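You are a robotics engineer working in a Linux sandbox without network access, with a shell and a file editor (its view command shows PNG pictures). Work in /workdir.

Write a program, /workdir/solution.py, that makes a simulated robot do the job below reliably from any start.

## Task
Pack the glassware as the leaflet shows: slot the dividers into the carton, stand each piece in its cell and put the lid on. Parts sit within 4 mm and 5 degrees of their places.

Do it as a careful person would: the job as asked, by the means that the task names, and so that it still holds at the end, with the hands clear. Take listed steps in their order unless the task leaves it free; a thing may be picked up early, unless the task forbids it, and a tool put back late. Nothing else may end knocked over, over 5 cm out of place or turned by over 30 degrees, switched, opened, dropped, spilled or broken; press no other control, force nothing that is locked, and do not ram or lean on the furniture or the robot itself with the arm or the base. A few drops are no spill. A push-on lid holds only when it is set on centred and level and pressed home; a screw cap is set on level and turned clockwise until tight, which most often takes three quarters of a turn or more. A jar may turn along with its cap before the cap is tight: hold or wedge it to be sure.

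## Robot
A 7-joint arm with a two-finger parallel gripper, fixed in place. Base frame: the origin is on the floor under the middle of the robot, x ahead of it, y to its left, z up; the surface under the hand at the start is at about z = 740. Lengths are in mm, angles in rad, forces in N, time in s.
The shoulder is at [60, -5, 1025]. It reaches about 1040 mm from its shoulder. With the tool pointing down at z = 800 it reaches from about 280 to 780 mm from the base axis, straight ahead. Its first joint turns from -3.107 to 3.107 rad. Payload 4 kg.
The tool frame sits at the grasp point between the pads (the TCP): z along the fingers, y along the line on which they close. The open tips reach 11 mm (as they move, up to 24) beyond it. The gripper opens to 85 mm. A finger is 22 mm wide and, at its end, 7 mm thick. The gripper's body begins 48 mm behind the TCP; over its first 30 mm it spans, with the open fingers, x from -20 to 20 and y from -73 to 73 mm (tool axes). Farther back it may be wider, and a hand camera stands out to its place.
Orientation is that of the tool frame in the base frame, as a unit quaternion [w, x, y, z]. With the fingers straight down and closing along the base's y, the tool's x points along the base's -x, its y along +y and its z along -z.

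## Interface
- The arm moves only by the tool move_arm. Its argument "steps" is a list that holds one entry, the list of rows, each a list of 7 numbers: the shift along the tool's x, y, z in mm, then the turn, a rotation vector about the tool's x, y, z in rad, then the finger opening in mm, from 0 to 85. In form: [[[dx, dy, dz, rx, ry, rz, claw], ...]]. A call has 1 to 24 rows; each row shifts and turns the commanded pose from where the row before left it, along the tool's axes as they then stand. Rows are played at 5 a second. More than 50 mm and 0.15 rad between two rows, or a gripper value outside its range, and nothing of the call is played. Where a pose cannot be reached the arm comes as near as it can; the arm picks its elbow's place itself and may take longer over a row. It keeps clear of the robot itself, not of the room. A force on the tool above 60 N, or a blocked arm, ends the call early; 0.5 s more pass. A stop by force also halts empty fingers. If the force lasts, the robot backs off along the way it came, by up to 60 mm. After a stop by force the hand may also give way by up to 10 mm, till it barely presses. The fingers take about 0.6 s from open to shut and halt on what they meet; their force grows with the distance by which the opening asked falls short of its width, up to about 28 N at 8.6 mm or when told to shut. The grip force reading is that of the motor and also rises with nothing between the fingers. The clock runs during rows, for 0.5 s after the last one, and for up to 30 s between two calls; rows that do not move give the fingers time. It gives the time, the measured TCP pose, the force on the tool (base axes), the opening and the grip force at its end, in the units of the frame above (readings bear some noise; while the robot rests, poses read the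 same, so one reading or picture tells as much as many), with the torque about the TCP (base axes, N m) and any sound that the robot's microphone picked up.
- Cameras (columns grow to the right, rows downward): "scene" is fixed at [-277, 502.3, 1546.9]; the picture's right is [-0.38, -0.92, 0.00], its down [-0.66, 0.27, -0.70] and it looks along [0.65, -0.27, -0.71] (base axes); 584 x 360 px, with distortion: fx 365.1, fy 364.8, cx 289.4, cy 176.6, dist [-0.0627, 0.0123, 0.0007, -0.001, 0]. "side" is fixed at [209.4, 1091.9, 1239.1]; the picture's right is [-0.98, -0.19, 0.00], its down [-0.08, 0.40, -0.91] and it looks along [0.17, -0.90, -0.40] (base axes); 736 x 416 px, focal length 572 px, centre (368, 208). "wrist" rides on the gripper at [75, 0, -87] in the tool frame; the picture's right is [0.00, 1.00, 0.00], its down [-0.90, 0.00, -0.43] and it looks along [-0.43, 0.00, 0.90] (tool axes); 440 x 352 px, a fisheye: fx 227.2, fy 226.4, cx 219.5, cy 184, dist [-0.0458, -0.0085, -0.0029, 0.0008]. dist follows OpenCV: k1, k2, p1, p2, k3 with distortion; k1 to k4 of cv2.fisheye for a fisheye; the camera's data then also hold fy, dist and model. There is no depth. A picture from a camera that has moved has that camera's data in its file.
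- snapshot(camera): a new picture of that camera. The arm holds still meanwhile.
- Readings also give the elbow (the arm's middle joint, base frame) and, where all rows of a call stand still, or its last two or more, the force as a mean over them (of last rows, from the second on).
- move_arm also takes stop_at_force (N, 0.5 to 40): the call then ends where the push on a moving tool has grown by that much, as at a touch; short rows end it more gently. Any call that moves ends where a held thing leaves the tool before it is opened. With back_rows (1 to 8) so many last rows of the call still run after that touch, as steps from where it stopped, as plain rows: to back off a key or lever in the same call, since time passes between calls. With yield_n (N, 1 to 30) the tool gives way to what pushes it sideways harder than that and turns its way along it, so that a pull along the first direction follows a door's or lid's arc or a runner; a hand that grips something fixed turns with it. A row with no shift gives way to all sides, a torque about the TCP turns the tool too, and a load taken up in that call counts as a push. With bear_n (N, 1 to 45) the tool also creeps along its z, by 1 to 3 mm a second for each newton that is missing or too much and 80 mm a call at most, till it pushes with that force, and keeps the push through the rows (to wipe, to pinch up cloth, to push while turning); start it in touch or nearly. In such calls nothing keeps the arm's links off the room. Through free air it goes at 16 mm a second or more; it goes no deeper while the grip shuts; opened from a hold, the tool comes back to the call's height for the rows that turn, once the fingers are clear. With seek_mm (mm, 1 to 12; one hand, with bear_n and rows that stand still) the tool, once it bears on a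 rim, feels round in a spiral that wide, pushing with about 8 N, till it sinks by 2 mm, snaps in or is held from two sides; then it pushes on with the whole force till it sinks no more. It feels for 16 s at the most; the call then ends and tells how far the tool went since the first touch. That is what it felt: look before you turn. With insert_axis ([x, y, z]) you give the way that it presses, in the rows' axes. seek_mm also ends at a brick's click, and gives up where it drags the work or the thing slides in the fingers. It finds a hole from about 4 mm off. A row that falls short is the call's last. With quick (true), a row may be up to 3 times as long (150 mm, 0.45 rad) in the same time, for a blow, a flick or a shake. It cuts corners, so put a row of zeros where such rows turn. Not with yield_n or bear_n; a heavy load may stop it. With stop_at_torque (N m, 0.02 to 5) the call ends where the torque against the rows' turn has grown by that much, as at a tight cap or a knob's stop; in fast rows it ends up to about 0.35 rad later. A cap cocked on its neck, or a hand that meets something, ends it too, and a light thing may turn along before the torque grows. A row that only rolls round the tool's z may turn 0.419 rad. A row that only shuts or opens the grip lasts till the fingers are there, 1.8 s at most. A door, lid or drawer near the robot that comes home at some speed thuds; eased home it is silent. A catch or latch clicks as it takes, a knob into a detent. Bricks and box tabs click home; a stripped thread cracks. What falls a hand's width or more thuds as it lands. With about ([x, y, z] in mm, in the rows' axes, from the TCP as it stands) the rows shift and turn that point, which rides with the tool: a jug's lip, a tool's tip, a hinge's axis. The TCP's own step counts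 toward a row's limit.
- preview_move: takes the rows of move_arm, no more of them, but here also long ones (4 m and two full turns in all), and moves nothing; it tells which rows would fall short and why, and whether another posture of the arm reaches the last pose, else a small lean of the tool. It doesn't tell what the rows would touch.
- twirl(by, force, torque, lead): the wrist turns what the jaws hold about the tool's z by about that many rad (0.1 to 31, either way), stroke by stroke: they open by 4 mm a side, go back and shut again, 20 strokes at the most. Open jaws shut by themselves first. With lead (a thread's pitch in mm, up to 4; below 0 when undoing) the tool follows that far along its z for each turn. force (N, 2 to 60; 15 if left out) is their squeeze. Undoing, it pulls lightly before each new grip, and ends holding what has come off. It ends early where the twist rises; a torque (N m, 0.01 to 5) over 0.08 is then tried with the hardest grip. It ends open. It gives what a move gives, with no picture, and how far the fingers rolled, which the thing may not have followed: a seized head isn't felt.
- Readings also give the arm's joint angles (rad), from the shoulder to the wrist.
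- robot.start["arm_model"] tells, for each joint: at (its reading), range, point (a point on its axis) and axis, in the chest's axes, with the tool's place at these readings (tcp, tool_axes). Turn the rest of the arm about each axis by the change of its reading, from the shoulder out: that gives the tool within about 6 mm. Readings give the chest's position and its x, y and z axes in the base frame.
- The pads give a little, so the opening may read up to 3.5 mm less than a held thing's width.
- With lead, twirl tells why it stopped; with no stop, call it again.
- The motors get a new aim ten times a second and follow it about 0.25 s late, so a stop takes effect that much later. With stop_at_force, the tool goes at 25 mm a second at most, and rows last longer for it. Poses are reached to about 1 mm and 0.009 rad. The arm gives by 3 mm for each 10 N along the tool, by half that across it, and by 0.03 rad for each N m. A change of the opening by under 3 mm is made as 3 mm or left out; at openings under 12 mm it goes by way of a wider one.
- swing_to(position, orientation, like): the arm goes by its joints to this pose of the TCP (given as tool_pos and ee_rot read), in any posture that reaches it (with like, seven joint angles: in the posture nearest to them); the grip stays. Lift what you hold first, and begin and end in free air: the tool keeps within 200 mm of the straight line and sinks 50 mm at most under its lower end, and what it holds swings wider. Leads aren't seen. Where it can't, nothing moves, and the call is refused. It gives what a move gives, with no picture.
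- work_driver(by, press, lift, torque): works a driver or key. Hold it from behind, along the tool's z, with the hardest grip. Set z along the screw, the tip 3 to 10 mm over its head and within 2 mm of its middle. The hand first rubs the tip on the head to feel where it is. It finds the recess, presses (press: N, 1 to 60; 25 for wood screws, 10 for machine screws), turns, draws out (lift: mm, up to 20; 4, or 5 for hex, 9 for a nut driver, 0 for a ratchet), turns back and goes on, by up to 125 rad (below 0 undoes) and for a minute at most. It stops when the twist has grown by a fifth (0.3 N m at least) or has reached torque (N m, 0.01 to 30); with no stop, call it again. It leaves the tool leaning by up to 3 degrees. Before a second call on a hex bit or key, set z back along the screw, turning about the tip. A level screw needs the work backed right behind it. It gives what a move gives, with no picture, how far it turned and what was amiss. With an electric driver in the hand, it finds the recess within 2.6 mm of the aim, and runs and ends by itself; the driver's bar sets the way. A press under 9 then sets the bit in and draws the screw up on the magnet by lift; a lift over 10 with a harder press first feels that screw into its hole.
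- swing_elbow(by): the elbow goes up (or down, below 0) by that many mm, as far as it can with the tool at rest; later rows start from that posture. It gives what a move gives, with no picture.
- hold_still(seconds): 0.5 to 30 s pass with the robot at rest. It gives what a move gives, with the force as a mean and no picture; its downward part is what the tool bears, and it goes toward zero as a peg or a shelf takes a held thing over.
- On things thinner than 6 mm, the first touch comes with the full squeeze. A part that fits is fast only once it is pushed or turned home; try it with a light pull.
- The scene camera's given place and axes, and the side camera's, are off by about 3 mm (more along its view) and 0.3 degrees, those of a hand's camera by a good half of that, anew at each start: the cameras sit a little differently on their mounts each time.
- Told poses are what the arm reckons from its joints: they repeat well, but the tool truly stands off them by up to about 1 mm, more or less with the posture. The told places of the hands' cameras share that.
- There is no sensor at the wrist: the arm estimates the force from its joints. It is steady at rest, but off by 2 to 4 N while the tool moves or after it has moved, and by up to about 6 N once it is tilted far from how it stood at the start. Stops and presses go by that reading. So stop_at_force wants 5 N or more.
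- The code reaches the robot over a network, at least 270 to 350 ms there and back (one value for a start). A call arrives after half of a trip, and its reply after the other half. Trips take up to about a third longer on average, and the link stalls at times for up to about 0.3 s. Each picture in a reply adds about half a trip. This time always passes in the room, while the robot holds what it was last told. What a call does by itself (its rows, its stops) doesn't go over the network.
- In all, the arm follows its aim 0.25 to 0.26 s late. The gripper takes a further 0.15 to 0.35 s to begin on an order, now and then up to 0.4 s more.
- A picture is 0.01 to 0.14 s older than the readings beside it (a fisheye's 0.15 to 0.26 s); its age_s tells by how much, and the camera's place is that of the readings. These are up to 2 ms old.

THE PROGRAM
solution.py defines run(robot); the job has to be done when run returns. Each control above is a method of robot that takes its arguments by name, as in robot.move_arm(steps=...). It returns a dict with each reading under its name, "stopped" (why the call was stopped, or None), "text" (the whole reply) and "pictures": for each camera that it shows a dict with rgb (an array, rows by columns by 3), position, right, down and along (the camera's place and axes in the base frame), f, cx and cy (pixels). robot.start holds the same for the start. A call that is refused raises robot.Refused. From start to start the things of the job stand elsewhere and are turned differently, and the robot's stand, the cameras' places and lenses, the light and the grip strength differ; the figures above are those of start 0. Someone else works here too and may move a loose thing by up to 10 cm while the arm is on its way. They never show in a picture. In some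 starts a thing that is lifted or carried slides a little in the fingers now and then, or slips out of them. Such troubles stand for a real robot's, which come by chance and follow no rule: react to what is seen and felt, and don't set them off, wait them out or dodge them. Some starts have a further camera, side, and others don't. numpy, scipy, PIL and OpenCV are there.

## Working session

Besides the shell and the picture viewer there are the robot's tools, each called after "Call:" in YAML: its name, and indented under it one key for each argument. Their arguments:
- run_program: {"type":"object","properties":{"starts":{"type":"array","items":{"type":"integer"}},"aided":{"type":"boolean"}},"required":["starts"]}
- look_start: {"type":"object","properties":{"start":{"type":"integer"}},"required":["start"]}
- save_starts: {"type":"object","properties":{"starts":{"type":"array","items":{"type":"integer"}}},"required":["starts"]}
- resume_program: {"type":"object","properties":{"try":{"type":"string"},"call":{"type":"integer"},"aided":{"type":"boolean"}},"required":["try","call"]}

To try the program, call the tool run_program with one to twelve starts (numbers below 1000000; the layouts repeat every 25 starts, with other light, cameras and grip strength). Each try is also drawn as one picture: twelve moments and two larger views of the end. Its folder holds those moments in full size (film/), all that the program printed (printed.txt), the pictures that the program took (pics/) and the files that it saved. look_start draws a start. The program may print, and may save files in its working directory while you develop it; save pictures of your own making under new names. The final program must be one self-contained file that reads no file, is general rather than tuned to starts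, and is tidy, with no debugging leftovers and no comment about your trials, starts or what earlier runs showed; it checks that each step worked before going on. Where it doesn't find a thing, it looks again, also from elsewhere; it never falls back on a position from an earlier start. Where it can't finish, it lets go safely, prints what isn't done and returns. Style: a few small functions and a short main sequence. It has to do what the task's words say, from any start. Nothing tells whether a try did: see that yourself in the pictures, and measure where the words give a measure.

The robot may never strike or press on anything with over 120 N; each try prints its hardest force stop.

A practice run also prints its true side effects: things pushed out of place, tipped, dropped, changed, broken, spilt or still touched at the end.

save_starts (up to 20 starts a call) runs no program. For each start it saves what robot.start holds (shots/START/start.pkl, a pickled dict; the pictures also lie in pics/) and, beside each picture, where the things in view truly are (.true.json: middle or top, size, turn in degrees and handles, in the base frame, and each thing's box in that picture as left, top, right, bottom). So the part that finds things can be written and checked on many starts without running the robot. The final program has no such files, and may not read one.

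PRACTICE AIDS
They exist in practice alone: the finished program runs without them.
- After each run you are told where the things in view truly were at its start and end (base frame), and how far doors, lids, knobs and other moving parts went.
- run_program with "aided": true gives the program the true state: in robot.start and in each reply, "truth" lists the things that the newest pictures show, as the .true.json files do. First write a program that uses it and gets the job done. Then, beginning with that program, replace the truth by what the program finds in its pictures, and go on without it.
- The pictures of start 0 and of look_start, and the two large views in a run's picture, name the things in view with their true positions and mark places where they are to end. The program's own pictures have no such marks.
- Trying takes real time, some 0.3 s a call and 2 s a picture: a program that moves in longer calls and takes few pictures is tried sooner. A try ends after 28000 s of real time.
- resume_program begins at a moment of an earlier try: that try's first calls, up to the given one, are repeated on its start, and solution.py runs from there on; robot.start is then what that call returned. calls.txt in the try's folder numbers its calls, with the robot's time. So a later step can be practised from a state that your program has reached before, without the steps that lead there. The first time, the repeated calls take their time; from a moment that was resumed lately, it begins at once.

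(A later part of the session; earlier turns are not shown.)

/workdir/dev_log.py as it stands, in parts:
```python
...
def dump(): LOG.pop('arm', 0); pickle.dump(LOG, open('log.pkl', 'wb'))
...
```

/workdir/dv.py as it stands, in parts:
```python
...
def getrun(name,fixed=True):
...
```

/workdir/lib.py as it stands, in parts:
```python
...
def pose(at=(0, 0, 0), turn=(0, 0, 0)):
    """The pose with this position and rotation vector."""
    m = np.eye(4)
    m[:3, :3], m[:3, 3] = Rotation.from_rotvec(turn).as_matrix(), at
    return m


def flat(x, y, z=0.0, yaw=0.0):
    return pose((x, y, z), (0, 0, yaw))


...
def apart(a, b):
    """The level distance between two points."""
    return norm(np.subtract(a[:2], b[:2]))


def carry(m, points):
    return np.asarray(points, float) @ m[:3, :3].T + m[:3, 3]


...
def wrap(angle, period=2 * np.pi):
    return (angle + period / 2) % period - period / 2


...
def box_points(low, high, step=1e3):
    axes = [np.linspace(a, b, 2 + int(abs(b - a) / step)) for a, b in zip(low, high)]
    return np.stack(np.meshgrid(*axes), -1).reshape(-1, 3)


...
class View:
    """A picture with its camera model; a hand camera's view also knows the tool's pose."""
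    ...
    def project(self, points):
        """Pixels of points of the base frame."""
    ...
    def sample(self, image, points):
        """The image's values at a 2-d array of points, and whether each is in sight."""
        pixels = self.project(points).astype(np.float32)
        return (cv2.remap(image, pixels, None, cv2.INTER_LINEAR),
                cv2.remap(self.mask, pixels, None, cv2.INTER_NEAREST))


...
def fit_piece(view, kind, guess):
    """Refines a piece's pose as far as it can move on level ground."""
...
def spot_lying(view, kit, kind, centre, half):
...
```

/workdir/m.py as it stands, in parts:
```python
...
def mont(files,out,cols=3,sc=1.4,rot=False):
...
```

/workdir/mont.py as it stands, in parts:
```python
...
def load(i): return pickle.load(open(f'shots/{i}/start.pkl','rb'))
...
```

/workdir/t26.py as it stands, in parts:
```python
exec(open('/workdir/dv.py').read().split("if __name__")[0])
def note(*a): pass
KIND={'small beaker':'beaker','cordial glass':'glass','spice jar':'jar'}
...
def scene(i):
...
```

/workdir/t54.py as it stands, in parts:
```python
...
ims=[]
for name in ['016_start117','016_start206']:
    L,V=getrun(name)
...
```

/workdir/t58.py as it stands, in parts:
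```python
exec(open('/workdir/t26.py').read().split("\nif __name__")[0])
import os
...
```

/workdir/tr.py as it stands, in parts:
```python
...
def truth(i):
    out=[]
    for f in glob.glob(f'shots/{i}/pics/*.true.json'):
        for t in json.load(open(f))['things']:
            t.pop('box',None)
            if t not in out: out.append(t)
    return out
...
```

```bash
cd /workdir && cat > t59.py <<'E'
exec(open('/workdir/t26.py').read().split("\nif __name__")[0])
ims=[]
for name,n,c in [('018_start2003',44,(-292,192)),('018_start2003',52,(-507,-95)),('018_start2013',52,(-382,177)),('018_start2013',53,(-382,177)),('016_start206',37,(-511,-103))]:
    L,V=getrun(name); v=V[n]; K=L['kit']; p=v.project(carry(K,(*c,762))).astype(int)
    r,g,b=np.moveaxis(v.rgb,2,0); mx=np.maximum(g,b)
    def cut(a): return cv2.resize(cv2.getRectSubPix(np.clip(a,0,255).astype(np.uint8),(140,140),tuple(map(float,p))),None,fx=2,fy=2,interpolation=cv2.INTER_CUBIC)
    ims.append([cut(v.rgb[...,::-1])]+[cv2.cvtColor(cut(3*a),8) for a in (r-1.35*mx,r-1.15*mx,(r-1.15*mx)/(r+20)*150)])
m.mont([x[k] for k in range(4) for x in ims],'v/a.png',5,.9)
E
python3 t59.py
```

```text
(no output)
```

View /workdir/v/a.png

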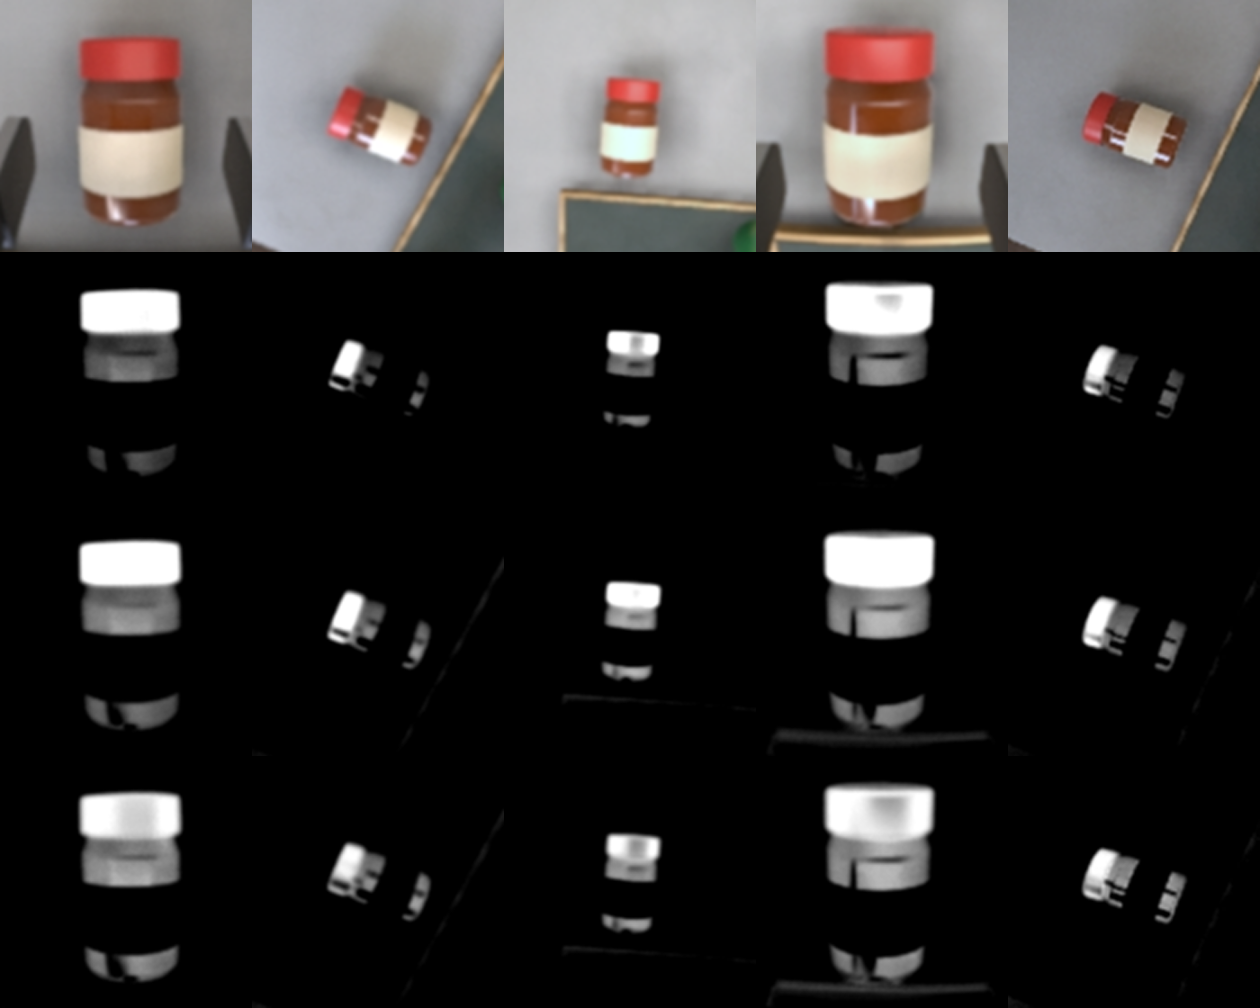

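```bash
cd /workdir && cat > mkdb.py <<'E'
# collects views in which a lying jar of the start layout is still untouched
exec(open('/workdir/t26.py').read().split("\nif __name__")[0])
import os
DB=[]
for d in sorted(glob.glob('runs/01[2-9]_*')):
    if not os.path.exists(d+'/notes.txt'): continue
    i=int(d.split('start')[-1])%25
    J=[t for t in truth(i) if 'jar' in t['name'] and t['centre'][2]<780]
    J=[t for k,t in enumerate(J) if not any(apart(t['centre'],u['centre'])<5 for u in J[:k])]
    if not J: continue
    try: L,V=getrun(d[5:])
    except Exception as e: print(d,e); continue
    a,K,F=scene(i); live=list(J)
    for l in open(d+'/notes.txt'):
        w=l.split()
        if w[2] not in('field','near') or not w[1][1:].isdigit(): continue
        v=V[int(w[1][1:])]
        for t in list(live):
            c=np.array(t['centre'],float)
            P=carry(flat(*c),box_points((-40,-40,0),(40,40,0)))[None]
            if v.sample(v.light,P)[1].all() and apart(c,v.pose[:3,3])<230: DB.append((d[5:],v.n,w[2],v.cam,v.tool,inv(v.tool)@v.pose,v.e['opening'],t,K))
            if w[2]=='near' and apart(c,v.tool[:3,3])<60: live.remove(t)
pickle.dump(DB,open('jars.pkl','wb')); print(len(DB))
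E
python3 mkdb.py; cat > t60.py <<'E'
exec(open('/workdir/t26.py').read().split("\nif __name__")[0])
DB=pickle.load(open('jars.pkl','rb')); R=[]
for name,n,what,cam,tool,mount,op,t,K in DB:
    v=View(cam,tool,mount,op); c=np.array(t['centre'],float)
    if what=='field':
        F=[p for p in spot_lying(v,K,'jar',c[:2]+(7,-11),60) if apart(p.at,c)<30]
        p=max(F,key=lambda p:p.trust,default=None)
    else:
        ps=[fit_piece(v,'jar',flat(*(c+(1.5,-1.5,0)),np.radians(t['yaw'])+w+.04)@pose(turn=(0,np.pi/2,0))) for w in (0,np.pi)]
        p=max(ps,key=lambda p:p.share)
    if p is None: print(name,n,what,'MISS',carry(inv(K),c).round(),round(apart(c,v.pose[:3,3]))); continue
    e=p.pose[:3,:3].T@(p.at-c); dy=wrap(np.arctan2(p.pose[1,2],p.pose[0,2])-np.radians(t['yaw']),np.pi)
    R.append((what=='near',p.share,e[2],e[1],dy*1000))
    if p.share<.6 or abs(e[1:]).max()>3 or abs(dy)>.06: print(name,n,what,np.round(R[-1][1:],2),carry(inv(K),c).round(),round(apart(c,v.pose[:3,3])))
R=np.array(R)
for k in (0,1): print(k,(R[:,0]==k).sum(),R[R[:,0]==k,1:].mean(0),R[R[:,0]==k,1:].std(0))
E
python3 t60.py | tail -8
```

```text
Traceback (most recent call last):
  File "/workdir/mkdb.py", line 17, in <module>
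    v=V[int(w[1][1:])]
      ~^^^^^^^^^^^^^^^
IndexError: list index out of range
Traceback (most recent call last):
  File "/workdir/t60.py", line 2, in <module>
    DB=pickle.load(open('jars.pkl','rb')); R=[]
                   ~~~~^^^^^^^^^^^^^^^^^
FileNotFoundError: [Errno 2] No such file or directory: 'jars.pkl'
```

```bash
cd /workdir && ls && wc -l src/*.py && cat build.sh final.sh && cat src/a_base.py src/b_fit.py
```

```text
__pycache__
arm.py
build.sh
dev_log.py
dm0.pkl
dv.py
ed.py
final.sh
fitlib.py
fp.pkl
geo.py
k.py
lib.py
m.py
mkdb.py
mont.py
nt.sh
o1.txt
o2.txt
pics
runs
salv.py
shots
solution.py
src
start0
t1.py
t10.py
t11.py
t12.py
t13.py
t14.py
t15.py
t16.py
t17.py
t18.py
t19.py
t2.py
t20.py
t21.py
t22.py
t23.py
t24.py
t25.py
t26.py
t27.py
t28.py
t29.py
t3.py
t30.py
t31.py
t32.py
t33.py
t34.py
t35.py
t36.py
t37.py
t38.py
t39.py
t4.py
t40.py
t41.py
t42.py
t43.py
t44.py
t45.py
t46.py
t47.py
t48.py
t49.py
t5.py
t50.py
t51.py
t52.py
t53.py
t54.py
t55.py
t56.py
t57.py
t58.py
t59.py
t6.py
t60.py
t7.py
t8.py
t9.py
tr.py
v
x.py
x_all.py
x_none.py
x_pieces.py
x_strips.py
x_survey.py
  242 src/a_base.py
   57 src/b_fit.py
  177 src/c_arm.py
   58 src/d_kit.py
   72 src/e_dividers.py
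  134 src/f_see_pieces.py
  219 src/g_pieces.py
  124 src/h_lid.py
   69 src/i_main.py
 1152 total
#!/bin/bash
cd /workdir; cat src/*.py > lib.py
if [ -n "$1" ]; then cat lib.py dev_log.py $1 > solution.py; else cp lib.py solution.py; fi
python3 -m py_compile solution.py
#!/bin/bash
# builds the clean solution.py
cd /workdir; cat src/*.py | grep -vE '^\s*(if [^:]*: )?note\(' > solution.py
python3 -m py_compile solution.py; grep -nE 'note\(|LOG|dump' solution.py; awk 'length>120{print FILENAME": "FNR" "length}' solution.py; wc -l solution.py
"""Packs the glassware: dividers into the carton, each piece into its cell, the lid on top.

Poses are 4x4 matrices in mm. The kit frame has its origin under the middle of the carton,
x along the carton, y away from the divider racks, and z as in the base frame.
"""
import itertools
from contextlib import suppress
from dataclasses import dataclass

import cv2
import numpy as np
from numpy.linalg import inv, norm
from scipy.ndimage import gaussian_filter1d
from scipy.spatial.transform import Rotation

# Measures of the kit (mm).
TABLE_Z, TRAY_Z, FLOOR_Z, RIM_Z = 740.0, 754.0, 758.0, 807.0
PITCH, INNER, WALL = 57.0, (112.5, 84.0), 9.0
TRAY = ((-440.0, -225.0), (400.0, 120.0))
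STRIP_HEIGHT, PIECE_HEIGHT = 56.0, 76.0
RADII = {"jar": (21.0, 21.0), "glass": (20.2, 22.5), "beaker": (19.4, 23.0)}
RIM_RADII = {"glass": 21.2, "beaker": 21.6}
RACKS = [(235, 0, -150), (235, 0, -190), (178, 285, -200), (178, 285, -165), (178, 285, -130)]
DIVIDER_TOP = FLOOR_Z + STRIP_HEIGHT
LID_HALF, LID_HEIGHT, LID_SEAT, HANDLE_HALF, HANDLE_HEIGHT = (126.0, 97.5), 66.0, 840.0, (50.0, 8.0), 25.0
LEAFLET_WIDTH, LEAFLET_DEPTH, LEAFLET_HEIGHT, LEAFLET_LEAN = 430.0, 190.0, 257.0, 0.547
BLOCKS = [((*TRAY[0], 0), (*TRAY[1], TRAY_Z)), ((-135, -107, 0), (135, 107, TRAY_Z + 20)),
          ((-122, -93, 0), (122, 93, DIVIDER_TOP)),
          ((-100, -202, 0), (-76, -138, TRAY_Z + 14)), ((76, -202, 0), (100, -138, TRAY_Z + 14))]

# Where to look for pieces and for the lid, and where they can be set down between two grips.
LOOKOUTS = [(-230, -170), (-430, -130), (-430, 100), (-260, 110), (-230, -30), (0, -180), (0, 0), (-340, -10),
            (-580, -60), (-350, 240), (-560, 150), (-550, -200), (-350, -200), (-150, -190), (-60, 150), (200, -160)]
LID_LOOKOUTS = [(320, 20), (250, -30), (400, 60), (300, -150), (0, 0), (150, 0), (-300, 0)]
RESTS = [(0, -175), *itertools.product((-220, -290, -360), (-150, -80, -10, 60))]
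LID_ROOM = (155, -108)

# The height at which the tool and its load pass over everything, and the openings that take in a piece.
SAFE_Z, WIDE, NARROW = 935.0, 62.0, 50.0

# The leaflet: the place and heading of each divider, and the cells of each kind of piece.
SLOTS = [(0, 28.5, 0), (0, -28.5, 0), (0, 0, np.pi / 2), (-57, 0, np.pi / 2), (57, 0, np.pi / 2)]
CELLS = ([("jar", x, 0) for x in (85.5, 28.5, -28.5, -85.5)]
         + [("glass", x, y) for x in (28.5, -28.5) for y in (57, -57)]
         + [("beaker", x, y) for x in (85.5, -85.5) for y in (57, -57)])

# The mast on the robot's stand, and the furthest turn of the first joint toward it.
MAST, MAST_BEARING = (-58.0, 165.0), 1.4


class Trouble(Exception):
    """A step could not be done."""


# ---------------------------------------------------------------- geometry

def pose(at=(0, 0, 0), turn=(0, 0, 0)):
    """The pose with this position and rotation vector."""
    m = np.eye(4)
    m[:3, :3], m[:3, 3] = Rotation.from_rotvec(turn).as_matrix(), at
    return m


def flat(x, y, z=0.0, yaw=0.0):
    return pose((x, y, z), (0, 0, yaw))


def downward(at, yaw, lean=0.0):
    """A tool pose with the fingers down and the camera on the side of yaw, leaning that way."""
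    return flat(*at, yaw) @ pose(turn=(np.pi, 0, 0)) @ pose(turn=(0, lean, 0))


def raised(m, by):
    return pose((0, 0, by)) @ m


def aloft(m):
    return raised(m, max(SAFE_Z - m[2, 3], 0))


def apart(a, b):
    """The level distance between two points."""
    return norm(np.subtract(a[:2], b[:2]))


def carry(m, points):
    return np.asarray(points, float) @ m[:3, :3].T + m[:3, 3]


def turn_of(m):
    return Rotation.from_matrix(m[:3, :3]).as_rotvec()


def yaw_of(m):
    return np.arctan2(m[1, 0], m[0, 0])


def wrap(angle, period=2 * np.pi):
    return (angle + period / 2) % period - period / 2


def unit(v):
    return v / (norm(v, axis=-1, keepdims=True) + 1e-9)


def tip_reach(opening):
    """How far the finger tips reach beyond the TCP; they swing on links of 57 mm."""
    return 0.92 * np.sqrt(57.15 ** 2 - (opening / 2 - 4.9) ** 2) - 28.6


def pinch(frame, depth, width):
    """The tool's pose whose tips, shut to this width, end depth beyond the frame's origin."""
    return frame @ pose((0, 0, depth - tip_reach(width)))


def box_points(low, high, step=1e3):
    axes = [np.linspace(a, b, 2 + int(abs(b - a) / step)) for a, b in zip(low, high)]
    return np.stack(np.meshgrid(*axes), -1).reshape(-1, 3)


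# ---------------------------------------------------------------- pictures

def without_cast(rgb):
    """The picture with the colour of its light taken out, judged by all that is nearly grey."""
    lit = rgb[(rgb[..., 1] > 25) & (rgb[..., 1] < 220)]
    shades = lit / lit[:, 1:2]
    greys = shades[abs(shades - 1).max(1) < 0.22]
    return rgb / np.median(greys, axis=0) if len(greys) > 500 else rgb


class View:
    """A picture with its camera model; a hand camera's view also knows the tool's pose."""

    def __init__(self, picture, tool=None, mount=None, opening=85.0):
        self.cam, self.rgb = picture, without_cast(picture["rgb"].astype(np.float32))
        told = np.eye(4)
        told[:3] = np.column_stack([picture[k] for k in ("right", "down", "along", "position")])
        self.pose, self.tool = told if tool is None else tool @ mount, tool
        self.light = self.rgb @ np.float32([0.6, 0.4, 0.0])
        r, g, b = np.moveaxis(self.rgb, 2, 0)
        self.tint = {"jar": np.maximum(r - 1.35 * np.maximum(g, b), 0), "glass": np.maximum(g - np.maximum(r, b), 0),
                     "beaker": np.maximum(b - r - 2 * np.maximum(g - b, 0), -10), "card": np.maximum(r - b, 0)}
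        self.mask = np.zeros(self.light.shape, np.uint8)
        self.mask[3:-3, 3:-3] = 1
        if tool is not None:
            self.hide_hand(opening)

    def hide_hand(self, opening):
        rows, columns = np.indices(self.mask.shape)
        self.mask[np.hypot(columns - self.cam["cx"], rows - self.cam["cy"]) > 0.95 * self.cam["f"]] = 0
        half, tip = opening / 2, tip_reach(opening)
        finger = box_points((-12, half - 0.5, tip - 45), (12, half + 11, tip + 1))
        links = np.vstack([box_points((-20, half - 2, tip - 44), (20, half + 30, tip - 40)),
                           box_points((-20, 4, -70), (20, 90, -62))])
        for part, side in itertools.product((finger, links), (1, -1)):
            corners = self.project(carry(self.tool, part * (1, side, 1)))
            cv2.fillConvexPoly(self.mask, cv2.convexHull(corners.astype(np.int32)), 0)
        self.mask[int(0.88 * len(self.mask)):] = 0

    def project(self, points):
        """Pixels of points of the base frame."""
        x, y, z = np.moveaxis((points - self.pose[:3, 3]) @ self.pose[:3, :3], -1, 0)
        k = self.cam.get("dist", np.zeros(5))
        if self.cam.get("model") == "fisheye":
            r = np.hypot(x, y) + 1e-9
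            t = np.minimum(np.arctan2(r, z), 1.5)
            scale = t * np.polyval([*k[3::-1], 1], t * t) / r
            a, b = x * scale, y * scale
        else:
            a, b = x / np.maximum(z, 1), y / np.maximum(z, 1)
            r2 = np.minimum(a * a + b * b, 2)
            scale = np.polyval([k[4], k[1], k[0], 1], r2)
            a, b = (a * scale + 2 * k[2] * a * b + k[3] * (r2 + 2 * a * a),
                    b * scale + 2 * k[3] * a * b + k[2] * (r2 + 2 * b * b))
        f = self.cam["f"]
        return np.stack([self.cam["cx"] + f * a, self.cam["cy"] + self.cam.get("fy", f) * b], -1)

    def sample(self, image, points):
        """The image's values at a 2-d array of points, and whether each is in sight."""
        pixels = self.project(points).astype(np.float32)
        return (cv2.remap(image, pixels, None, cv2.INTER_LINEAR),
                cv2.remap(self.mask, pixels, None, cv2.INTER_NEAREST))


def plan_grid(centre, half, step, z):
    """A square of points on a level plane, along the axes of the pose centre."""
    x, y = np.meshgrid(*[np.arange(-half, half + step / 2, step)] * 2)
    points = carry(centre, np.dstack([x, y, 0 * x]))
    points[..., 2] = z
    return points


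def bright_lines(view, grid, step):
    """How much each point of the grid stands out as a narrow bright line."""
    light, seen = view.sample(view.light, grid)
    light = np.log(light + 15)
    ridge = cv2.GaussianBlur(light, (0, 0), 2 / step) - cv2.GaussianBlur(light, (0, 0), 7 / step)
    return np.clip(ridge, -0.08, 0.08) * cv2.erode(seen, np.ones((5, 5)))


def search_lines(views, lines, centre, half, step, z, yaws):
    """The pose within half of centre at which a level figure of bright lines fits best, and its score."""
    rim = int((norm(lines, axis=-1).max() + 20) / step)
    grid = plan_grid(centre, half + rim * step, step, z)
    ridges = sum(bright_lines(v, grid, step) for v in views) / len(views)
    best = (None, -np.inf)
    for yaw in yaws:
        figure = np.zeros((2 * rim + 1,) * 2, np.float32)
        ends = (np.asarray(lines) @ flat(0, 0, yaw=yaw)[:2, :2].T / step + rim) * 16
        cv2.polylines(figure, ends.round().astype(np.int32), False, 1, shift=4)
        figure = cv2.GaussianBlur(figure / figure.sum(), (0, 0), 2 / step)
        figure -= cv2.GaussianBlur(figure, (0, 0), 7 / step)
        _, score, _, (column, row) = cv2.minMaxLoc(cv2.matchTemplate(ridges, figure, cv2.TM_CCORR))
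        if score > best[1]:
            best = flat(*grid[row + rim, column + rim, :2], yaw=yaw_of(centre) + yaw), score
    return best


def bar_measures(half_length, half_width, yaw):
    """On a grid of 2 mm: how far each point is along a bar, and how far beyond its outline."""
    x, y = np.meshgrid(*[np.arange(-half_length - 16, half_length + 17, 2.0)] * 2)
    along, across = x * np.cos(yaw) + y * np.sin(yaw), y * np.cos(yaw) - x * np.sin(yaw)
    return along, np.maximum(abs(along) - half_length, abs(across) - half_width)


def balanced(inside, outside):
    return np.float32(inside / inside.sum() - outside / outside.sum())


def figure_peaks(view, image, grid, figures, least):
    """The points of the grid where one of the figures of weights fits the image best, and which one."""
    plan, seen = view.sample(image, grid)
    scores = np.array([cv2.filter2D(plan, -1, figure) for figure in figures])
    best = scores.max(0) * cv2.erode(seen, np.ones((15, 15)))
    peaks = np.argwhere((best > least) & (best == cv2.dilate(best, np.ones((13, 13)))))
    return [(grid[r, c], scores[:, r, c].argmax()) for r, c in sorted(peaks, key=lambda p: -best[tuple(p)])[:10]]


def kit_lines():
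    x, y = np.add(INNER, WALL / 2)
    rim = [((-x, s * y), (x, s * y)) for s in (1, -1)] + [((s * x, -y), (s * x, y)) for s in (1, -1)]
    return np.array(rim + [((x - length / 2, y), (x + length / 2, y)) for length, x, y in RACKS])


# ---------------------------------------------------------------- fitting edges

DARK_LINE, RISE, BRIGHT_LINE = range(3)


def edge(a, b, count, kind, side=(0, 0, 0)):
    """Samples of a straight edge: point, tangent, the way to its brighter side, and its kind."""
    a, b = np.asarray(a, float), np.asarray(b, float)
    points = a + (np.arange(count)[:, None] + 0.5) / count * (b - a)
    return np.hstack([points, np.tile([*unit(b - a), *side, kind], (count, 1))])


def match(view, image, edges, place, reach):
    """Finds each edge sample within reach pixels across its direction: points, pixels, normals."""
    at, ahead, beside = (view.project(carry(place, edges[:, :3] + d)) for d in (0, edges[:, 3:6], edges[:, 6:9]))
    along = unit(ahead - at)
    across = along[:, ::-1] * (-1, 1)
    across *= np.where(((beside - at) * across).sum(1) < 0, -1, 1)[:, None]
    shifts = np.arange(-reach - 4, reach + 4.1, 0.25)
    lines = (at[:, None] + shifts[:, None] * across[:, None]).astype(np.float32)
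    profile = sum(cv2.remap(image, lines + np.float32(k * along[:, None]), None, cv2.INTER_CUBIC) for k in (-1, 0, 1))
    slope = 4 * gaussian_filter1d(profile / 3, 3, axis=1, order=1)
    bend = 25 * gaussian_filter1d(profile / 3, 5, axis=1, order=2)
    fit = np.choose(edges[:, 9:].astype(int), [bend, slope, -bend])[:, 15:-15]
    peaks = (fit[:, 1:-1] >= fit[:, :-2]) & (fit[:, 1:-1] >= fit[:, 2:])
    best = np.argmax(peaks * fit[:, 1:-1] * (1 - 0.5 * (shifts[16:-16] / reach) ** 2), axis=1) + 1
    before, top, after = (fit[np.arange(len(fit)), best + k] for k in (-1, 0, 1))
    shift = shifts[15 + best] + 0.125 * (before - after) / np.minimum(before - 2 * top + after, -1e-9)
    seen = cv2.remap(view.mask, lines[:, 12:-12], None, cv2.INTER_NEAREST).all(1) & (norm(ahead - at, axis=1) > 0.15)
    good = seen & (top > 2) & (top >= before) & (top >= after)
    return edges[good, :3], (at + shift[:, None] * across)[good], across[good], seen.sum()


def fit_edges(views, outline, place, spread, reaches=(6, 4, 2.5, 2), image=lambda view: view.light):
    """Finds the numbers x, each about zero within its spread, that lay a model on the pictures.

    place(x, view) is the model's pose and outline(camera) its edges as seen from that point of the
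    model's frame. Returns x and the share of the edges in sight that were met within a pixel.
    """
    spread = np.asarray(spread, float)
    x = np.zeros(len(spread))

    def misses(x):
        return np.concatenate([((v.project(carry(place(x, v), points)) - pixels) * across).sum(1)
                               for v, (points, pixels, across, _) in zip(views, found)])

    for reach in reaches:
        found = [match(v, image(v), outline((inv(place(x, v)) @ v.pose)[:3, 3]), place(x, v), reach) for v in views]
        for _ in range(4):
            miss = misses(x)
            weight = 3 / np.hypot(1, miss / (0.2 * reach))
            slopes = np.column_stack([(misses(x + 1e-3 * d) - miss) * 1e3 for d in np.diag(spread)])
            x = x - spread * np.linalg.lstsq(np.vstack([slopes * weight[:, None], np.eye(len(x))]),
                                             np.r_[miss * weight, x / spread], rcond=None)[0]
    return x, np.sum(abs(misses(x)) < 1) / max(sum(f[3] for f in found), 20)
```

```bash
cd /workdir && cat src/c_arm.py src/d_kit.py
```

```text
# ---------------------------------------------------------------- the arm

class Arm:
    """Moves the tool to poses of the base frame and takes pictures."""

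    def __init__(self, robot):
        self.robot, self.state, self.claw, self.source = robot, robot.start, 85.0, None
        model, chest = robot.start["arm_model"], pose(robot.start["chest position"])
        chest[:3, :3] = np.transpose(robot.start["chest axes"])
        self.home = chest @ pose(model["tcp"], Rotation.from_matrix(np.transpose(model["tool_axes"])).as_rotvec())
        self.angles, self.limits = np.array(model["at"]), np.array(model["range"])
        self.pivots, self.axes = carry(chest, model["point"]), unit(np.array(model["axis"]) @ chest[:3, :3].T)
        self.aim, self.mount = self.home, inv(self.home) @ View(robot.start["pictures"]["wrist"]).pose

    @property
    def tool(self):
        return pose(self.state["tool_pos"], Rotation.from_quat(np.roll(self.state["ee_rot"], -1)).as_rotvec())

    @property
    def width(self):
        return self.state["grip_width"]

    def bearing(self, m):
        return np.arctan2(*(m[:2, 3] - self.pivots[0, :2])[::-1])

    def twist(self, m):
        """How far the camera's side is turned from pointing away from the robot; the wrist cannot pass pi."""
        return wrap(np.arctan2(m[0, 1], -m[1, 1]) - self.bearing(m))

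    def chain(self, angles):
        """The tool's pose at these joint angles, and each joint's pivot and axis."""
        m, pivots, axes = np.eye(4), [], []
        for pivot, axis, turn in zip(self.pivots, self.axes,
                                     Rotation.from_rotvec(self.axes * (angles - self.angles)[:, None]).as_matrix()):
            pivots.append(carry(m, pivot))
            axes.append(m[:3, :3] @ axis)
            m = m @ np.block([[turn, (pivot - turn @ pivot)[:, None]], [np.eye(4)[3:]]])
        return m @ self.home, np.array(pivots), np.array(axes)

    def posture(self, target):
        """Joint angles with the elbow up that reach the target with room to spare, or None."""
        low, high = self.limits[:, 0] + 0.1, self.limits[:, 1] - 0.1
        low[3], low[5], high[0] = 0.3, 0.4, MAST_BEARING
        angles = np.array([self.bearing(target), 0.7, 0, 1.3, 0, 1.1, self.twist(target)])
        for _ in range(30):
            angles = np.clip(angles, low, high)
            m, pivots, axes = self.chain(angles)
            miss = np.r_[target[:3, 3] - m[:3, 3], 300 * turn_of(target @ inv(m))]
            if norm(miss) < 1:
                links = np.linspace([pivots[3], pivots[5]], [pivots[5], m[:3, 3]], 8)
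                clear = norm(links[..., :2] - MAST, axis=-1).min() > 95 and norm((pivots[5] - pivots[0])[:2]) > 240
                return angles if clear else None
            slopes = np.vstack([np.cross(axes, m[:3, 3] - pivots).T, 300 * axes.T])
            push = slopes.T @ miss
            slopes[:, ((angles <= low) & (push < 0)) | ((angles >= high) & (push > 0))] = 0
            step = slopes.T @ np.linalg.solve(slopes @ slopes.T + 100 * np.eye(6), miss)
            angles = angles + step * min(1, 0.4 / abs(step).max())
        return None

    def reaches(self, *targets):
        return all(self.posture(target) is not None for target in targets)

    def strain(self, target):
        """How near the wrist comes to the ends of its joints at this pose, from 0 to 1."""
        angles = self.posture(target)
        return 1.0 if angles is None else max(abs(angles[5] - 1.15) / 0.9, abs(angles[6]) / self.limits[6, 1])

    def line(self, a, b, step):
        """Poses one row apart from a to b, turning the way that the wrist allows."""
        swing = self.twist(b) - self.twist(a) + wrap(self.bearing(b) - self.bearing(a))
        rest = turn_of(inv(a) @ flat(0, 0, yaw=-swing) @ b)
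        count = int(max(norm(b[:3, 3] - a[:3, 3]) / step, (abs(swing) + norm(rest)) / 0.14) * 0.999) + 1
        for t in np.arange(1, count + 1) / count:
            m = flat(0, 0, yaw=t * swing) @ a @ pose(turn=t * rest)
            m[:3, 3] = (1 - t) * a[:3, 3] + t * b[:3, 3]
            yield m

    def go(self, *targets, step=45.0, **guard):
        """Moves straight through the targets; only a guarded move may end early."""
        path = [self.aim]
        for target in targets:
            path += self.line(path[-1], target, step)
        for first in range(0, len(path) - 1, 24):
            part = path[first:first + 25]
            rows = [[*d[:3, 3], *turn_of(d), self.claw] for d in (inv(a) @ b for a, b in zip(part, part[1:]))]
            if not self.arrived(self.robot.move_arm(steps=[np.array(rows).tolist()], **guard), part[-1]):
                if guard:
                    return
                raise Trouble("the arm was stopped on its way")

    def arrived(self, reply, target):
        """Takes in the reply to a move and tells whether the tool came to the target."""
        self.state = reply
        there = not reply["stopped"] and norm((self.tool - target)[:3, 3]) < 6 + 0.7 * norm(reply["wrist_force"])
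        self.aim = target if there else self.tool
        if not there: note('SHORT', self, inv(target) @ self.tool, reply["stopped"])
        return there

    def travel(self, target):
        """Goes to a pose through the free air over the bench, by the joints, which also puts the elbow up."""
        over = next((m for m in (aloft(target), target) if self.reaches(m)), None)
        if over is None:
            raise Trouble("a place is out of reach")
        self.rise()
        turn = np.roll(Rotation.from_matrix(over[:3, :3]).as_quat(), 1)
        try:
            self.arrived(self.robot.swing_to(position=over[:3, 3].tolist(), orientation=turn.tolist(),
                                             like=self.posture(over).tolist()), over)
        except self.robot.Refused:
            note('REFUSED', self)
            self.go(over)
        if not np.allclose(self.aim, target):
            self.go(target, step=20)

    def rise(self):
        if self.aim[2, 3] < SAFE_Z - 5:
            self.go(aloft(self.aim), step=20)

    def lower(self, target, force=8):
        """Goes slowly to the target, stopping at a touch; tells how far short of it the tool is."""
        self.go(target, step=4, stop_at_force=force)
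        return norm((self.tool - target)[:3, 3])

    def grip(self, opening):
        self.claw, self.source = float(opening), None
        self.go(self.aim)

    def take(self, target, width, name):
        """Lowers the open fingers onto a thing of this width and shuts them; remembers where it was taken."""
        if self.lower(target, 7) > 4:
            raise Trouble(f"the way to the {name} is blocked")
        self.grip(max(width - 16, 0))
        self.source, self.held_width = self.aim, width
        self.check_hold(name)

    @property
    def holding(self):
        return self.source is not None and abs(self.width - self.held_width) < 1.5 + 0.15 * self.held_width

    def check_hold(self, name):
        if not self.holding:
            raise Trouble(f"the {name} is not in the fingers")

    def let_go(self):
        self.grip(min(self.width + 14, 85))

    def put_back(self):
        """Returns what the fingers hold to where it was taken, lets go and rises."""
        with suppress(Trouble):
            if self.holding:
                if apart(self.aim[:3, 3], self.source[:3, 3]) > 3:
                    self.rise()
                    self.go(aloft(self.source), step=25)
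                self.lower(self.source, 12)
        with suppress(Trouble):
            if self.source is not None:
                self.let_go()
            self.rise()

    def look(self):
        picture = self.robot.snapshot(camera="wrist")["pictures"]["wrist"]
        return View(picture, self.tool, self.mount, self.width)

    def look_at(self, point, distance, yaw=None):
        """A view of the point from this distance, from as straight above as the arm reaches."""
        yaw = self.bearing(pose(point)) if yaw is None else yaw
        ways = itertools.product(np.arange(0, 1, 0.1), (0, 0.8, -0.8, 1.6, -1.6))
        for lean, turn in sorted(ways, key=lambda way: way[0] + 0.3 * abs(way[1])):
            target = downward(point, yaw + turn, lean) @ pose((0, 0, -distance))
            if self.reaches(target):
                break
        self.travel(target)
        if self.claw < 85:
            self.grip(85)
        return self.look()


# ---------------------------------------------------------------- the carton

def carton_outline(camera, dividers=0):
    """The carton's rim in the kit frame, with its grooves, or else with the first so many dividers."""
    parts = [edge(*carry(flat(x, y, DIVIDER_TOP, yaw), np.outer((-1, 1), (length / 2 - 8, 0, 0))), 16, BRIGHT_LINE)
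             for (length, _, _), (x, y, yaw) in zip(RACKS, SLOTS[:dividers])]
    for axis, side in itertools.product((0, 1), (1, -1)):
        out, along, up = side * np.eye(3)[axis], np.eye(3)[1 - axis], np.eye(3)[2]
        face, cells = out * INNER[axis] + up * RIM_Z, 3 + axis
        for k in np.arange(cells) - (cells - 1) / 2:
            a, b = (face + along * (k * PITCH + d) for d in (-20, 20))
            parts += [edge(a, b, 4, RISE, out), edge(a + WALL * out, b + WALL * out, 4, RISE, -out)]
        for k in np.arange(cells - 1) - (cells - 2) / 2 if dividers < (2, 5)[axis] else ():
            top = face + along * k * PITCH
            parts.append(edge(top + 1.5 * out, top + 4 * out, 2, DARK_LINE))
            if unit(top - camera) @ out > 0.15:
                parts.append(edge(top - 45 * up, top - 3 * up, 8, DARK_LINE))
    return np.vstack(parts)


def fit_carton(views, kit, dividers=0, reaches=(6, 4, 2.5, 2)):
    """The kit frame that fits these views best, and the share of the carton's edges that agree."""
    x, share = fit_edges(views, lambda camera: carton_outline(camera, dividers), lambda x, view: kit @ flat(*x),
                         (10, 10, 1, 0.05), reaches)
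    return kit @ flat(*x), share


def find_kit(arm):
    """Looks for the carton and the racks where the fixed cameras suggest them, then all round."""
    yaws = np.radians(np.arange(0, 360, 2.5))
    hints = [search_lines([View(picture)], kit_lines(), np.eye(4), 900, 4, RIM_Z, yaws)[0]
             for name, picture in arm.robot.start["pictures"].items() if name != "wrist"]
    places = [m for m in hints if 350 < norm(m[:2, 3]) < 850]
    for place in places + [flat(0, 0, yaw=a) @ flat(580, 0) for a in (0, 0.7, -0.7, 1.4, -1.4)]:
        view = arm.look_at((*place[:2, 3], RIM_Z), 270)
        kit, _ = search_lines([view], kit_lines(), place, 300, 3, RIM_Z, yaws)
        kit, share = fit_carton([view], kit, 0, (8, 6, 4, 2.5, 2))
        if share > 0.5:
            return kit
    raise Trouble("the carton is not to be seen")


def calibrate(arm, kit):
    """Views the carton from three sides, which tells both its place and how the camera sits on the hand."""
    views = []
    for x, y, yaw, lean in ((-20, 0, np.pi, 0), (-80, 0, np.pi / 2, 0), (0, -60, np.pi / 2, 0.45),
                            (80, 0, np.pi / 2, 0), (20, 0, 0, 0)):
        arm.travel(kit @ downward((x, y, SAFE_Z), yaw, lean))
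        views.append(arm.look())
    x, share = fit_edges(views, carton_outline,
                         lambda x, view: view.pose @ inv(pose(x[4:7], x[7:])) @ inv(view.pose) @ kit @ flat(*x[:4]),
                         (10, 10, 0.5, 0.05, 3, 3, 3, 0.005, 0.005, 0.005), (8, 6, 4, 2.5, 2, 2))
    if share < 0.5:
        raise Trouble("the carton is not clear in the pictures")
    arm.mount = arm.mount @ pose(x[4:7], x[7:])
    return kit @ flat(*x[:4])
```

```bash
cd /workdir && cat src/e_dividers.py src/f_see_pieces.py
```

```text
# ---------------------------------------------------------------- the dividers

def fit_strip(view, length, guess, spread, reaches=(6, 4, 2.5, 2)):
    """The pose of the middle of a strip's top edge, and the share of that edge that agrees. Blur may widen it."""
    half = length / 2
    outline = np.vstack([edge((6 - half, 1.5 * s, 0), (half - 6, 1.5 * s, 0), 24, RISE, (0, -s, 0)) for s in (1, -1)]
                        + [edge((s * half, -0.3, -3), (s * half, 0.3, -3), 2, RISE, (-s, 0, 0)) for s in (1, -1)])
    x, share = fit_edges([view], lambda camera: outline,
                         lambda x, view: guess @ flat(*x[:4]) @ np.diag([1, 1 + x[4], 1, 1]), (*spread, 0.3), reaches)
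    return guess @ flat(*x[:4]), share


def held_strip(view, length, held):
    """The held strip's pose in the tool's frame, as the view shows it."""
    strip, share = fit_strip(view, length, view.tool @ held, (4, 2, 0.1, 0.02))
    return inv(view.tool) @ strip, share


def take_strip(arm, kit, length, x, y):
    """Grips a strip in its rack and returns its pose in the tool's frame. The lean shows its far end."""
    grip = pinch(downward((0, 0, -10), 0, 0.35), 12, 3)
    strip = kit @ flat(x, y, TRAY_Z + STRIP_HEIGHT)
    arm.claw = 85.0
    arm.travel(strip @ flat(-40, 0, 85) @ grip)
    strip, share = fit_strip(arm.look(), length, strip, (4, 4, 0.1, 0.03), (10, 6, 4, 2.5, 2))
    note('rack', arm, share, inv(kit) @ strip)
    if share < 0.6:
        raise Trouble("the divider is not in its rack")
    arm.claw = 14.0
    arm.go(raised(strip @ grip, 32), step=15)
    arm.take(strip @ grip, 3, "divider")
    return inv(arm.tool) @ strip


def fit_divider(bench, number):
    """Takes a strip from its rack and lowers it into its grooves, feeling for them from side to side."""
    def tool(height, along=0.0, aside=0.0):
        return bench.kit @ flat(x, y, height + STRIP_HEIGHT, yaw) @ flat(along, aside) @ inv(held)

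    arm, length, (x, y, yaw) = bench.arm, RACKS[number][0], SLOTS[number]
    held = take_strip(arm, bench.kit, *RACKS[number])
    gripped, _ = held_strip(arm.look(), length, held)
    held = gripped @ flat(0.3 * (inv(gripped) @ held)[0, 3], 0)
    arm.rise()
    arm.go(aloft(tool(RIM_Z)), step=25)
    for along, sweep in ((0, 1.2), (1.2, 1.8), (-1.2, 1.8)):
        arm.go(tool(DIVIDER_TOP + 10), step=15)
        arm.check_hold("divider")
        view = arm.look()
        bench.place_carton([view], number)
        seen, share = held_strip(view, length, held)
        note('hover', arm, share, inv(held) @ seen)
        if share > 0.5:
            held = seen @ flat((inv(seen) @ held)[0, 3], 0)
        arm.go(tool(RIM_Z + 2, along), step=4)
        arm.go(*[tool(RIM_Z - 1.5, along, aside) for aside in (0, sweep, -sweep, 0)], step=0.6)
        short = arm.lower(tool(RIM_Z - 8, along), 6)
        short = short if short > 3 else arm.lower(tool(FLOOR_Z - 1.5), 12)
        note('down', arm, short)
        arm.check_hold("divider")
        if short < 15 and arm.tool[2, 3] < RIM_Z + 30:
            break
    else:
        raise Trouble("the divider does not go down")
    arm.let_go()
    arm.rise()
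    strip, share = fit_strip(arm.look(), length, bench.kit @ flat(x, y, DIVIDER_TOP, yaw), (0.1, 2, 0.1, 0.01))
    note('seated', arm, share, inv(bench.kit) @ strip)
    if share < 0.5 or apart(carry(inv(bench.kit), strip[:3, 3]), (x, y)) > 3.5:
        raise Trouble("the divider is not in its place")


# ---------------------------------------------------------------- seeing the pieces

STANDING_PLAY, LYING_PLAY = (5, 5, 0.3, 0.003, 0.003, 0.003), (0.5, 5, 5, 0.2, 0.003, 0.003)
CIRCLE = np.array([(np.cos(angle), np.sin(angle), 0) for angle in np.radians(np.arange(0, 360, 10))])


@dataclass
class Piece:
    """A piece as seen: its pose has the origin in its middle and z toward its top.

    share is how much of its outline agreed; trust also counts that the view was steep and that it stands.
    """
    kind: str
    pose: np.ndarray
    share: float = 0.0
    trust: float = 0.0

    @property
    def at(self):
        return self.pose[:3, 3]

    @property
    def standing(self):
        return self.pose[2, 2] > 0.7

    def overlaps(self, other):
        return apart(self.at, other.at) < 38 and abs(self.at[2] - other.at[2]) < 30


def cone_outline(camera, ends, radii):
    """The silhouette of a tapered cylinder between two heights."""
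    reach = radii[0] + (radii[1] - radii[0]) * (camera[2] - ends[0]) / (ends[1] - ends[0])
    parts = []
    for end, radius, face_seen in zip(ends, radii, (camera[2] < ends[0], camera[2] > ends[1])):
        rim = CIRCLE[(CIRCLE @ camera > reach) != face_seen]
        points = rim * radius + (0, 0, end)
        inward = unit((0, 0, np.mean(ends)) - points)
        parts.append(np.column_stack([points, np.cross((0, 0, 1), rim), inward, np.full(len(rim), RISE)]))
    if norm(camera[:2]) > reach + 8:
        for side in (1, -1):
            angle = np.arctan2(camera[1], camera[0]) + side * np.arccos(np.clip(reach / norm(camera[:2]), -1, 1))
            way = np.array([np.cos(angle), np.sin(angle), 0])
            count = int(1 + (ends[1] - ends[0]) / 4 * norm(unit(camera)[:2]))
            parts.append(edge(way * radii[0] + (0, 0, ends[0]), way * radii[1] + (0, 0, ends[1]), count, RISE, -way))
    return np.vstack(parts)


def piece_outline(camera, kind, standing):
    """The edges of a piece's tinted parts: a jar's cap and foot, a glass's body or, if it stands, its rim."""
    if kind == "jar":
        bands = [(22.5, 37.5)] if standing else [(22.5, 37.5), (-37, -26)]
        return np.vstack([cone_outline(camera, band, RADII[kind]) for band in bands])
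    if not standing:
        return cone_outline(camera, (-37.5, 37.7), RADII[kind])
    rim = RIM_RADII[kind] * CIRCLE + (0, 0, 37.7)
    return np.column_stack([rim, np.cross((0, 0, 1), CIRCLE), CIRCLE, np.full(len(rim), BRIGHT_LINE)])


def fit_piece(view, kind, guess):
    """Refines a piece's pose as far as it can move on level ground."""
    standing = Piece(kind, guess).standing
    x, share = fit_edges([view], lambda camera: piece_outline(camera, kind, standing),
                         lambda x, view: guess @ pose(x[:3], x[3:]), STANDING_PLAY if standing else LYING_PLAY,
                         image=lambda view: view.tint[kind])
    trust = share + 0.4 * standing + 2 * unit((view.pose - guess)[:3, 3])[2]
    return Piece(kind, guess @ pose(x[:3], x[3:]), share, trust)


def ground_height(kit, point):
    place = carry(inv(kit), point)[:2]
    if np.all(abs(place) < INNER):
        return FLOOR_Z
    return TRAY_Z if np.all((place > TRAY[0]) & (place < TRAY[1])) else TABLE_Z


def tinted(view, kind):
    return np.clip(view.tint[kind] / (view.rgb.max(2) + 20) / 0.3, 0, 1)


def spot_standing(view, kit, kind, centre, half):
    radius = np.hypot(*np.meshgrid(*[np.arange(-30, 31, 2.0)] * 2))
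    ring = balanced(abs(radius - 20.5) < 1.8, abs(radius - (15 if kind == "beaker" else 27)) < 2)
    grid = plan_grid(flat(*centre), half, 2, TRAY_Z + PIECE_HEIGHT)
    for point, _ in figure_peaks(view, tinted(view, kind), grid, [ring], 0.15):
        guess = flat(*point[:2], ground_height(kit, point) + PIECE_HEIGHT / 2)
        piece = fit_piece(view, kind, guess)
        if piece.share > 0.7:
            yield piece


def has_label(view, jar):
    """Whether a lying jar shows its pale label between two dark bands."""
    toward = unit((inv(jar.pose) @ view.pose)[:3, 3] * (1, 1, 0))
    across = np.cross(toward, (0, 0, 1))
    bands = [[22 * unit(toward + k * across) + (0, 0, z) for k in np.linspace(-1, 1, 9)] for z in (-32, -18, -6, 10)]
    foot, *label, neck = np.median(view.sample(view.rgb[..., 1], carry(jar.pose, bands))[0], axis=1)
    return min(label) > 1.6 * max(foot, neck)


def spot_lying(view, kit, kind, centre, half):
    yaws, bars = np.radians(np.arange(0, 360 if kind == "jar" else 180, 15)), []
    for yaw in yaws:
        along, beyond = bar_measures(38, 22, yaw)
        weight = (along > 22) + 0.3 * (along > 2) + 0.3 * (along < -27) if kind == "jar" else 1
        bars.append(balanced((beyond < -2) * weight, abs(beyond - 7) < 4))
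    grid = plan_grid(flat(*centre), half, 2, TABLE_Z + 25)
    for point, k in figure_peaks(view, tinted(view, kind), grid, bars, 0.42):
        guess = flat(*point[:2], ground_height(kit, point) + 22, yaws[k])
        for way in (np.pi / 2, -np.pi / 2):
            piece = fit_piece(view, kind, guess @ pose(turn=(0, way, 0)))
            if piece.share > 0.4 and has_label(view, piece) if kind == "jar" else piece.share > 0.65:
                yield piece


def spot_pieces(view, kit, centre, half):
    """All that looks like a piece within half of the centre; one thing may give several guesses."""
    return [piece for kind, spot in itertools.product(RADII, (spot_standing, spot_lying))
            for piece in spot(view, kit, kind, centre[:2], half)]


def spot_leaflet(view, kit):
    """The pose of the left foot of the leaflet, a pale board that leans back behind the carton, or None."""
    steps = range(10, 200, 10)
    rims = [carry(pose(turn=(-LEAFLET_LEAN, 0, 0)), [(d, 0, k) for k in steps] + [(k, 0, d) for k in steps])
            for d in (6, -6)]
    feet = plan_grid(kit @ flat(-190, 170), 100, 4, TABLE_Z + 2).reshape(-1, 1, 3)
    pale, yaws, scores = np.log(view.rgb[..., 2] + 10), yaw_of(kit) + np.arange(-0.36, 0.37, 0.04), []
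    for yaw in yaws:
        (inside, seen), (outside, _) = (view.sample(pale, feet + carry(flat(0, 0, yaw=yaw), rim)) for rim in rims)
        scores.append((np.clip((inside - outside) / 0.2, -1, 1) * seen).mean(1))
    turn, foot = np.unravel_index(np.argmax(scores), np.shape(scores))
    return flat(*feet[foot, 0], yaws[turn]) if np.max(scores) > 0.85 else None
```

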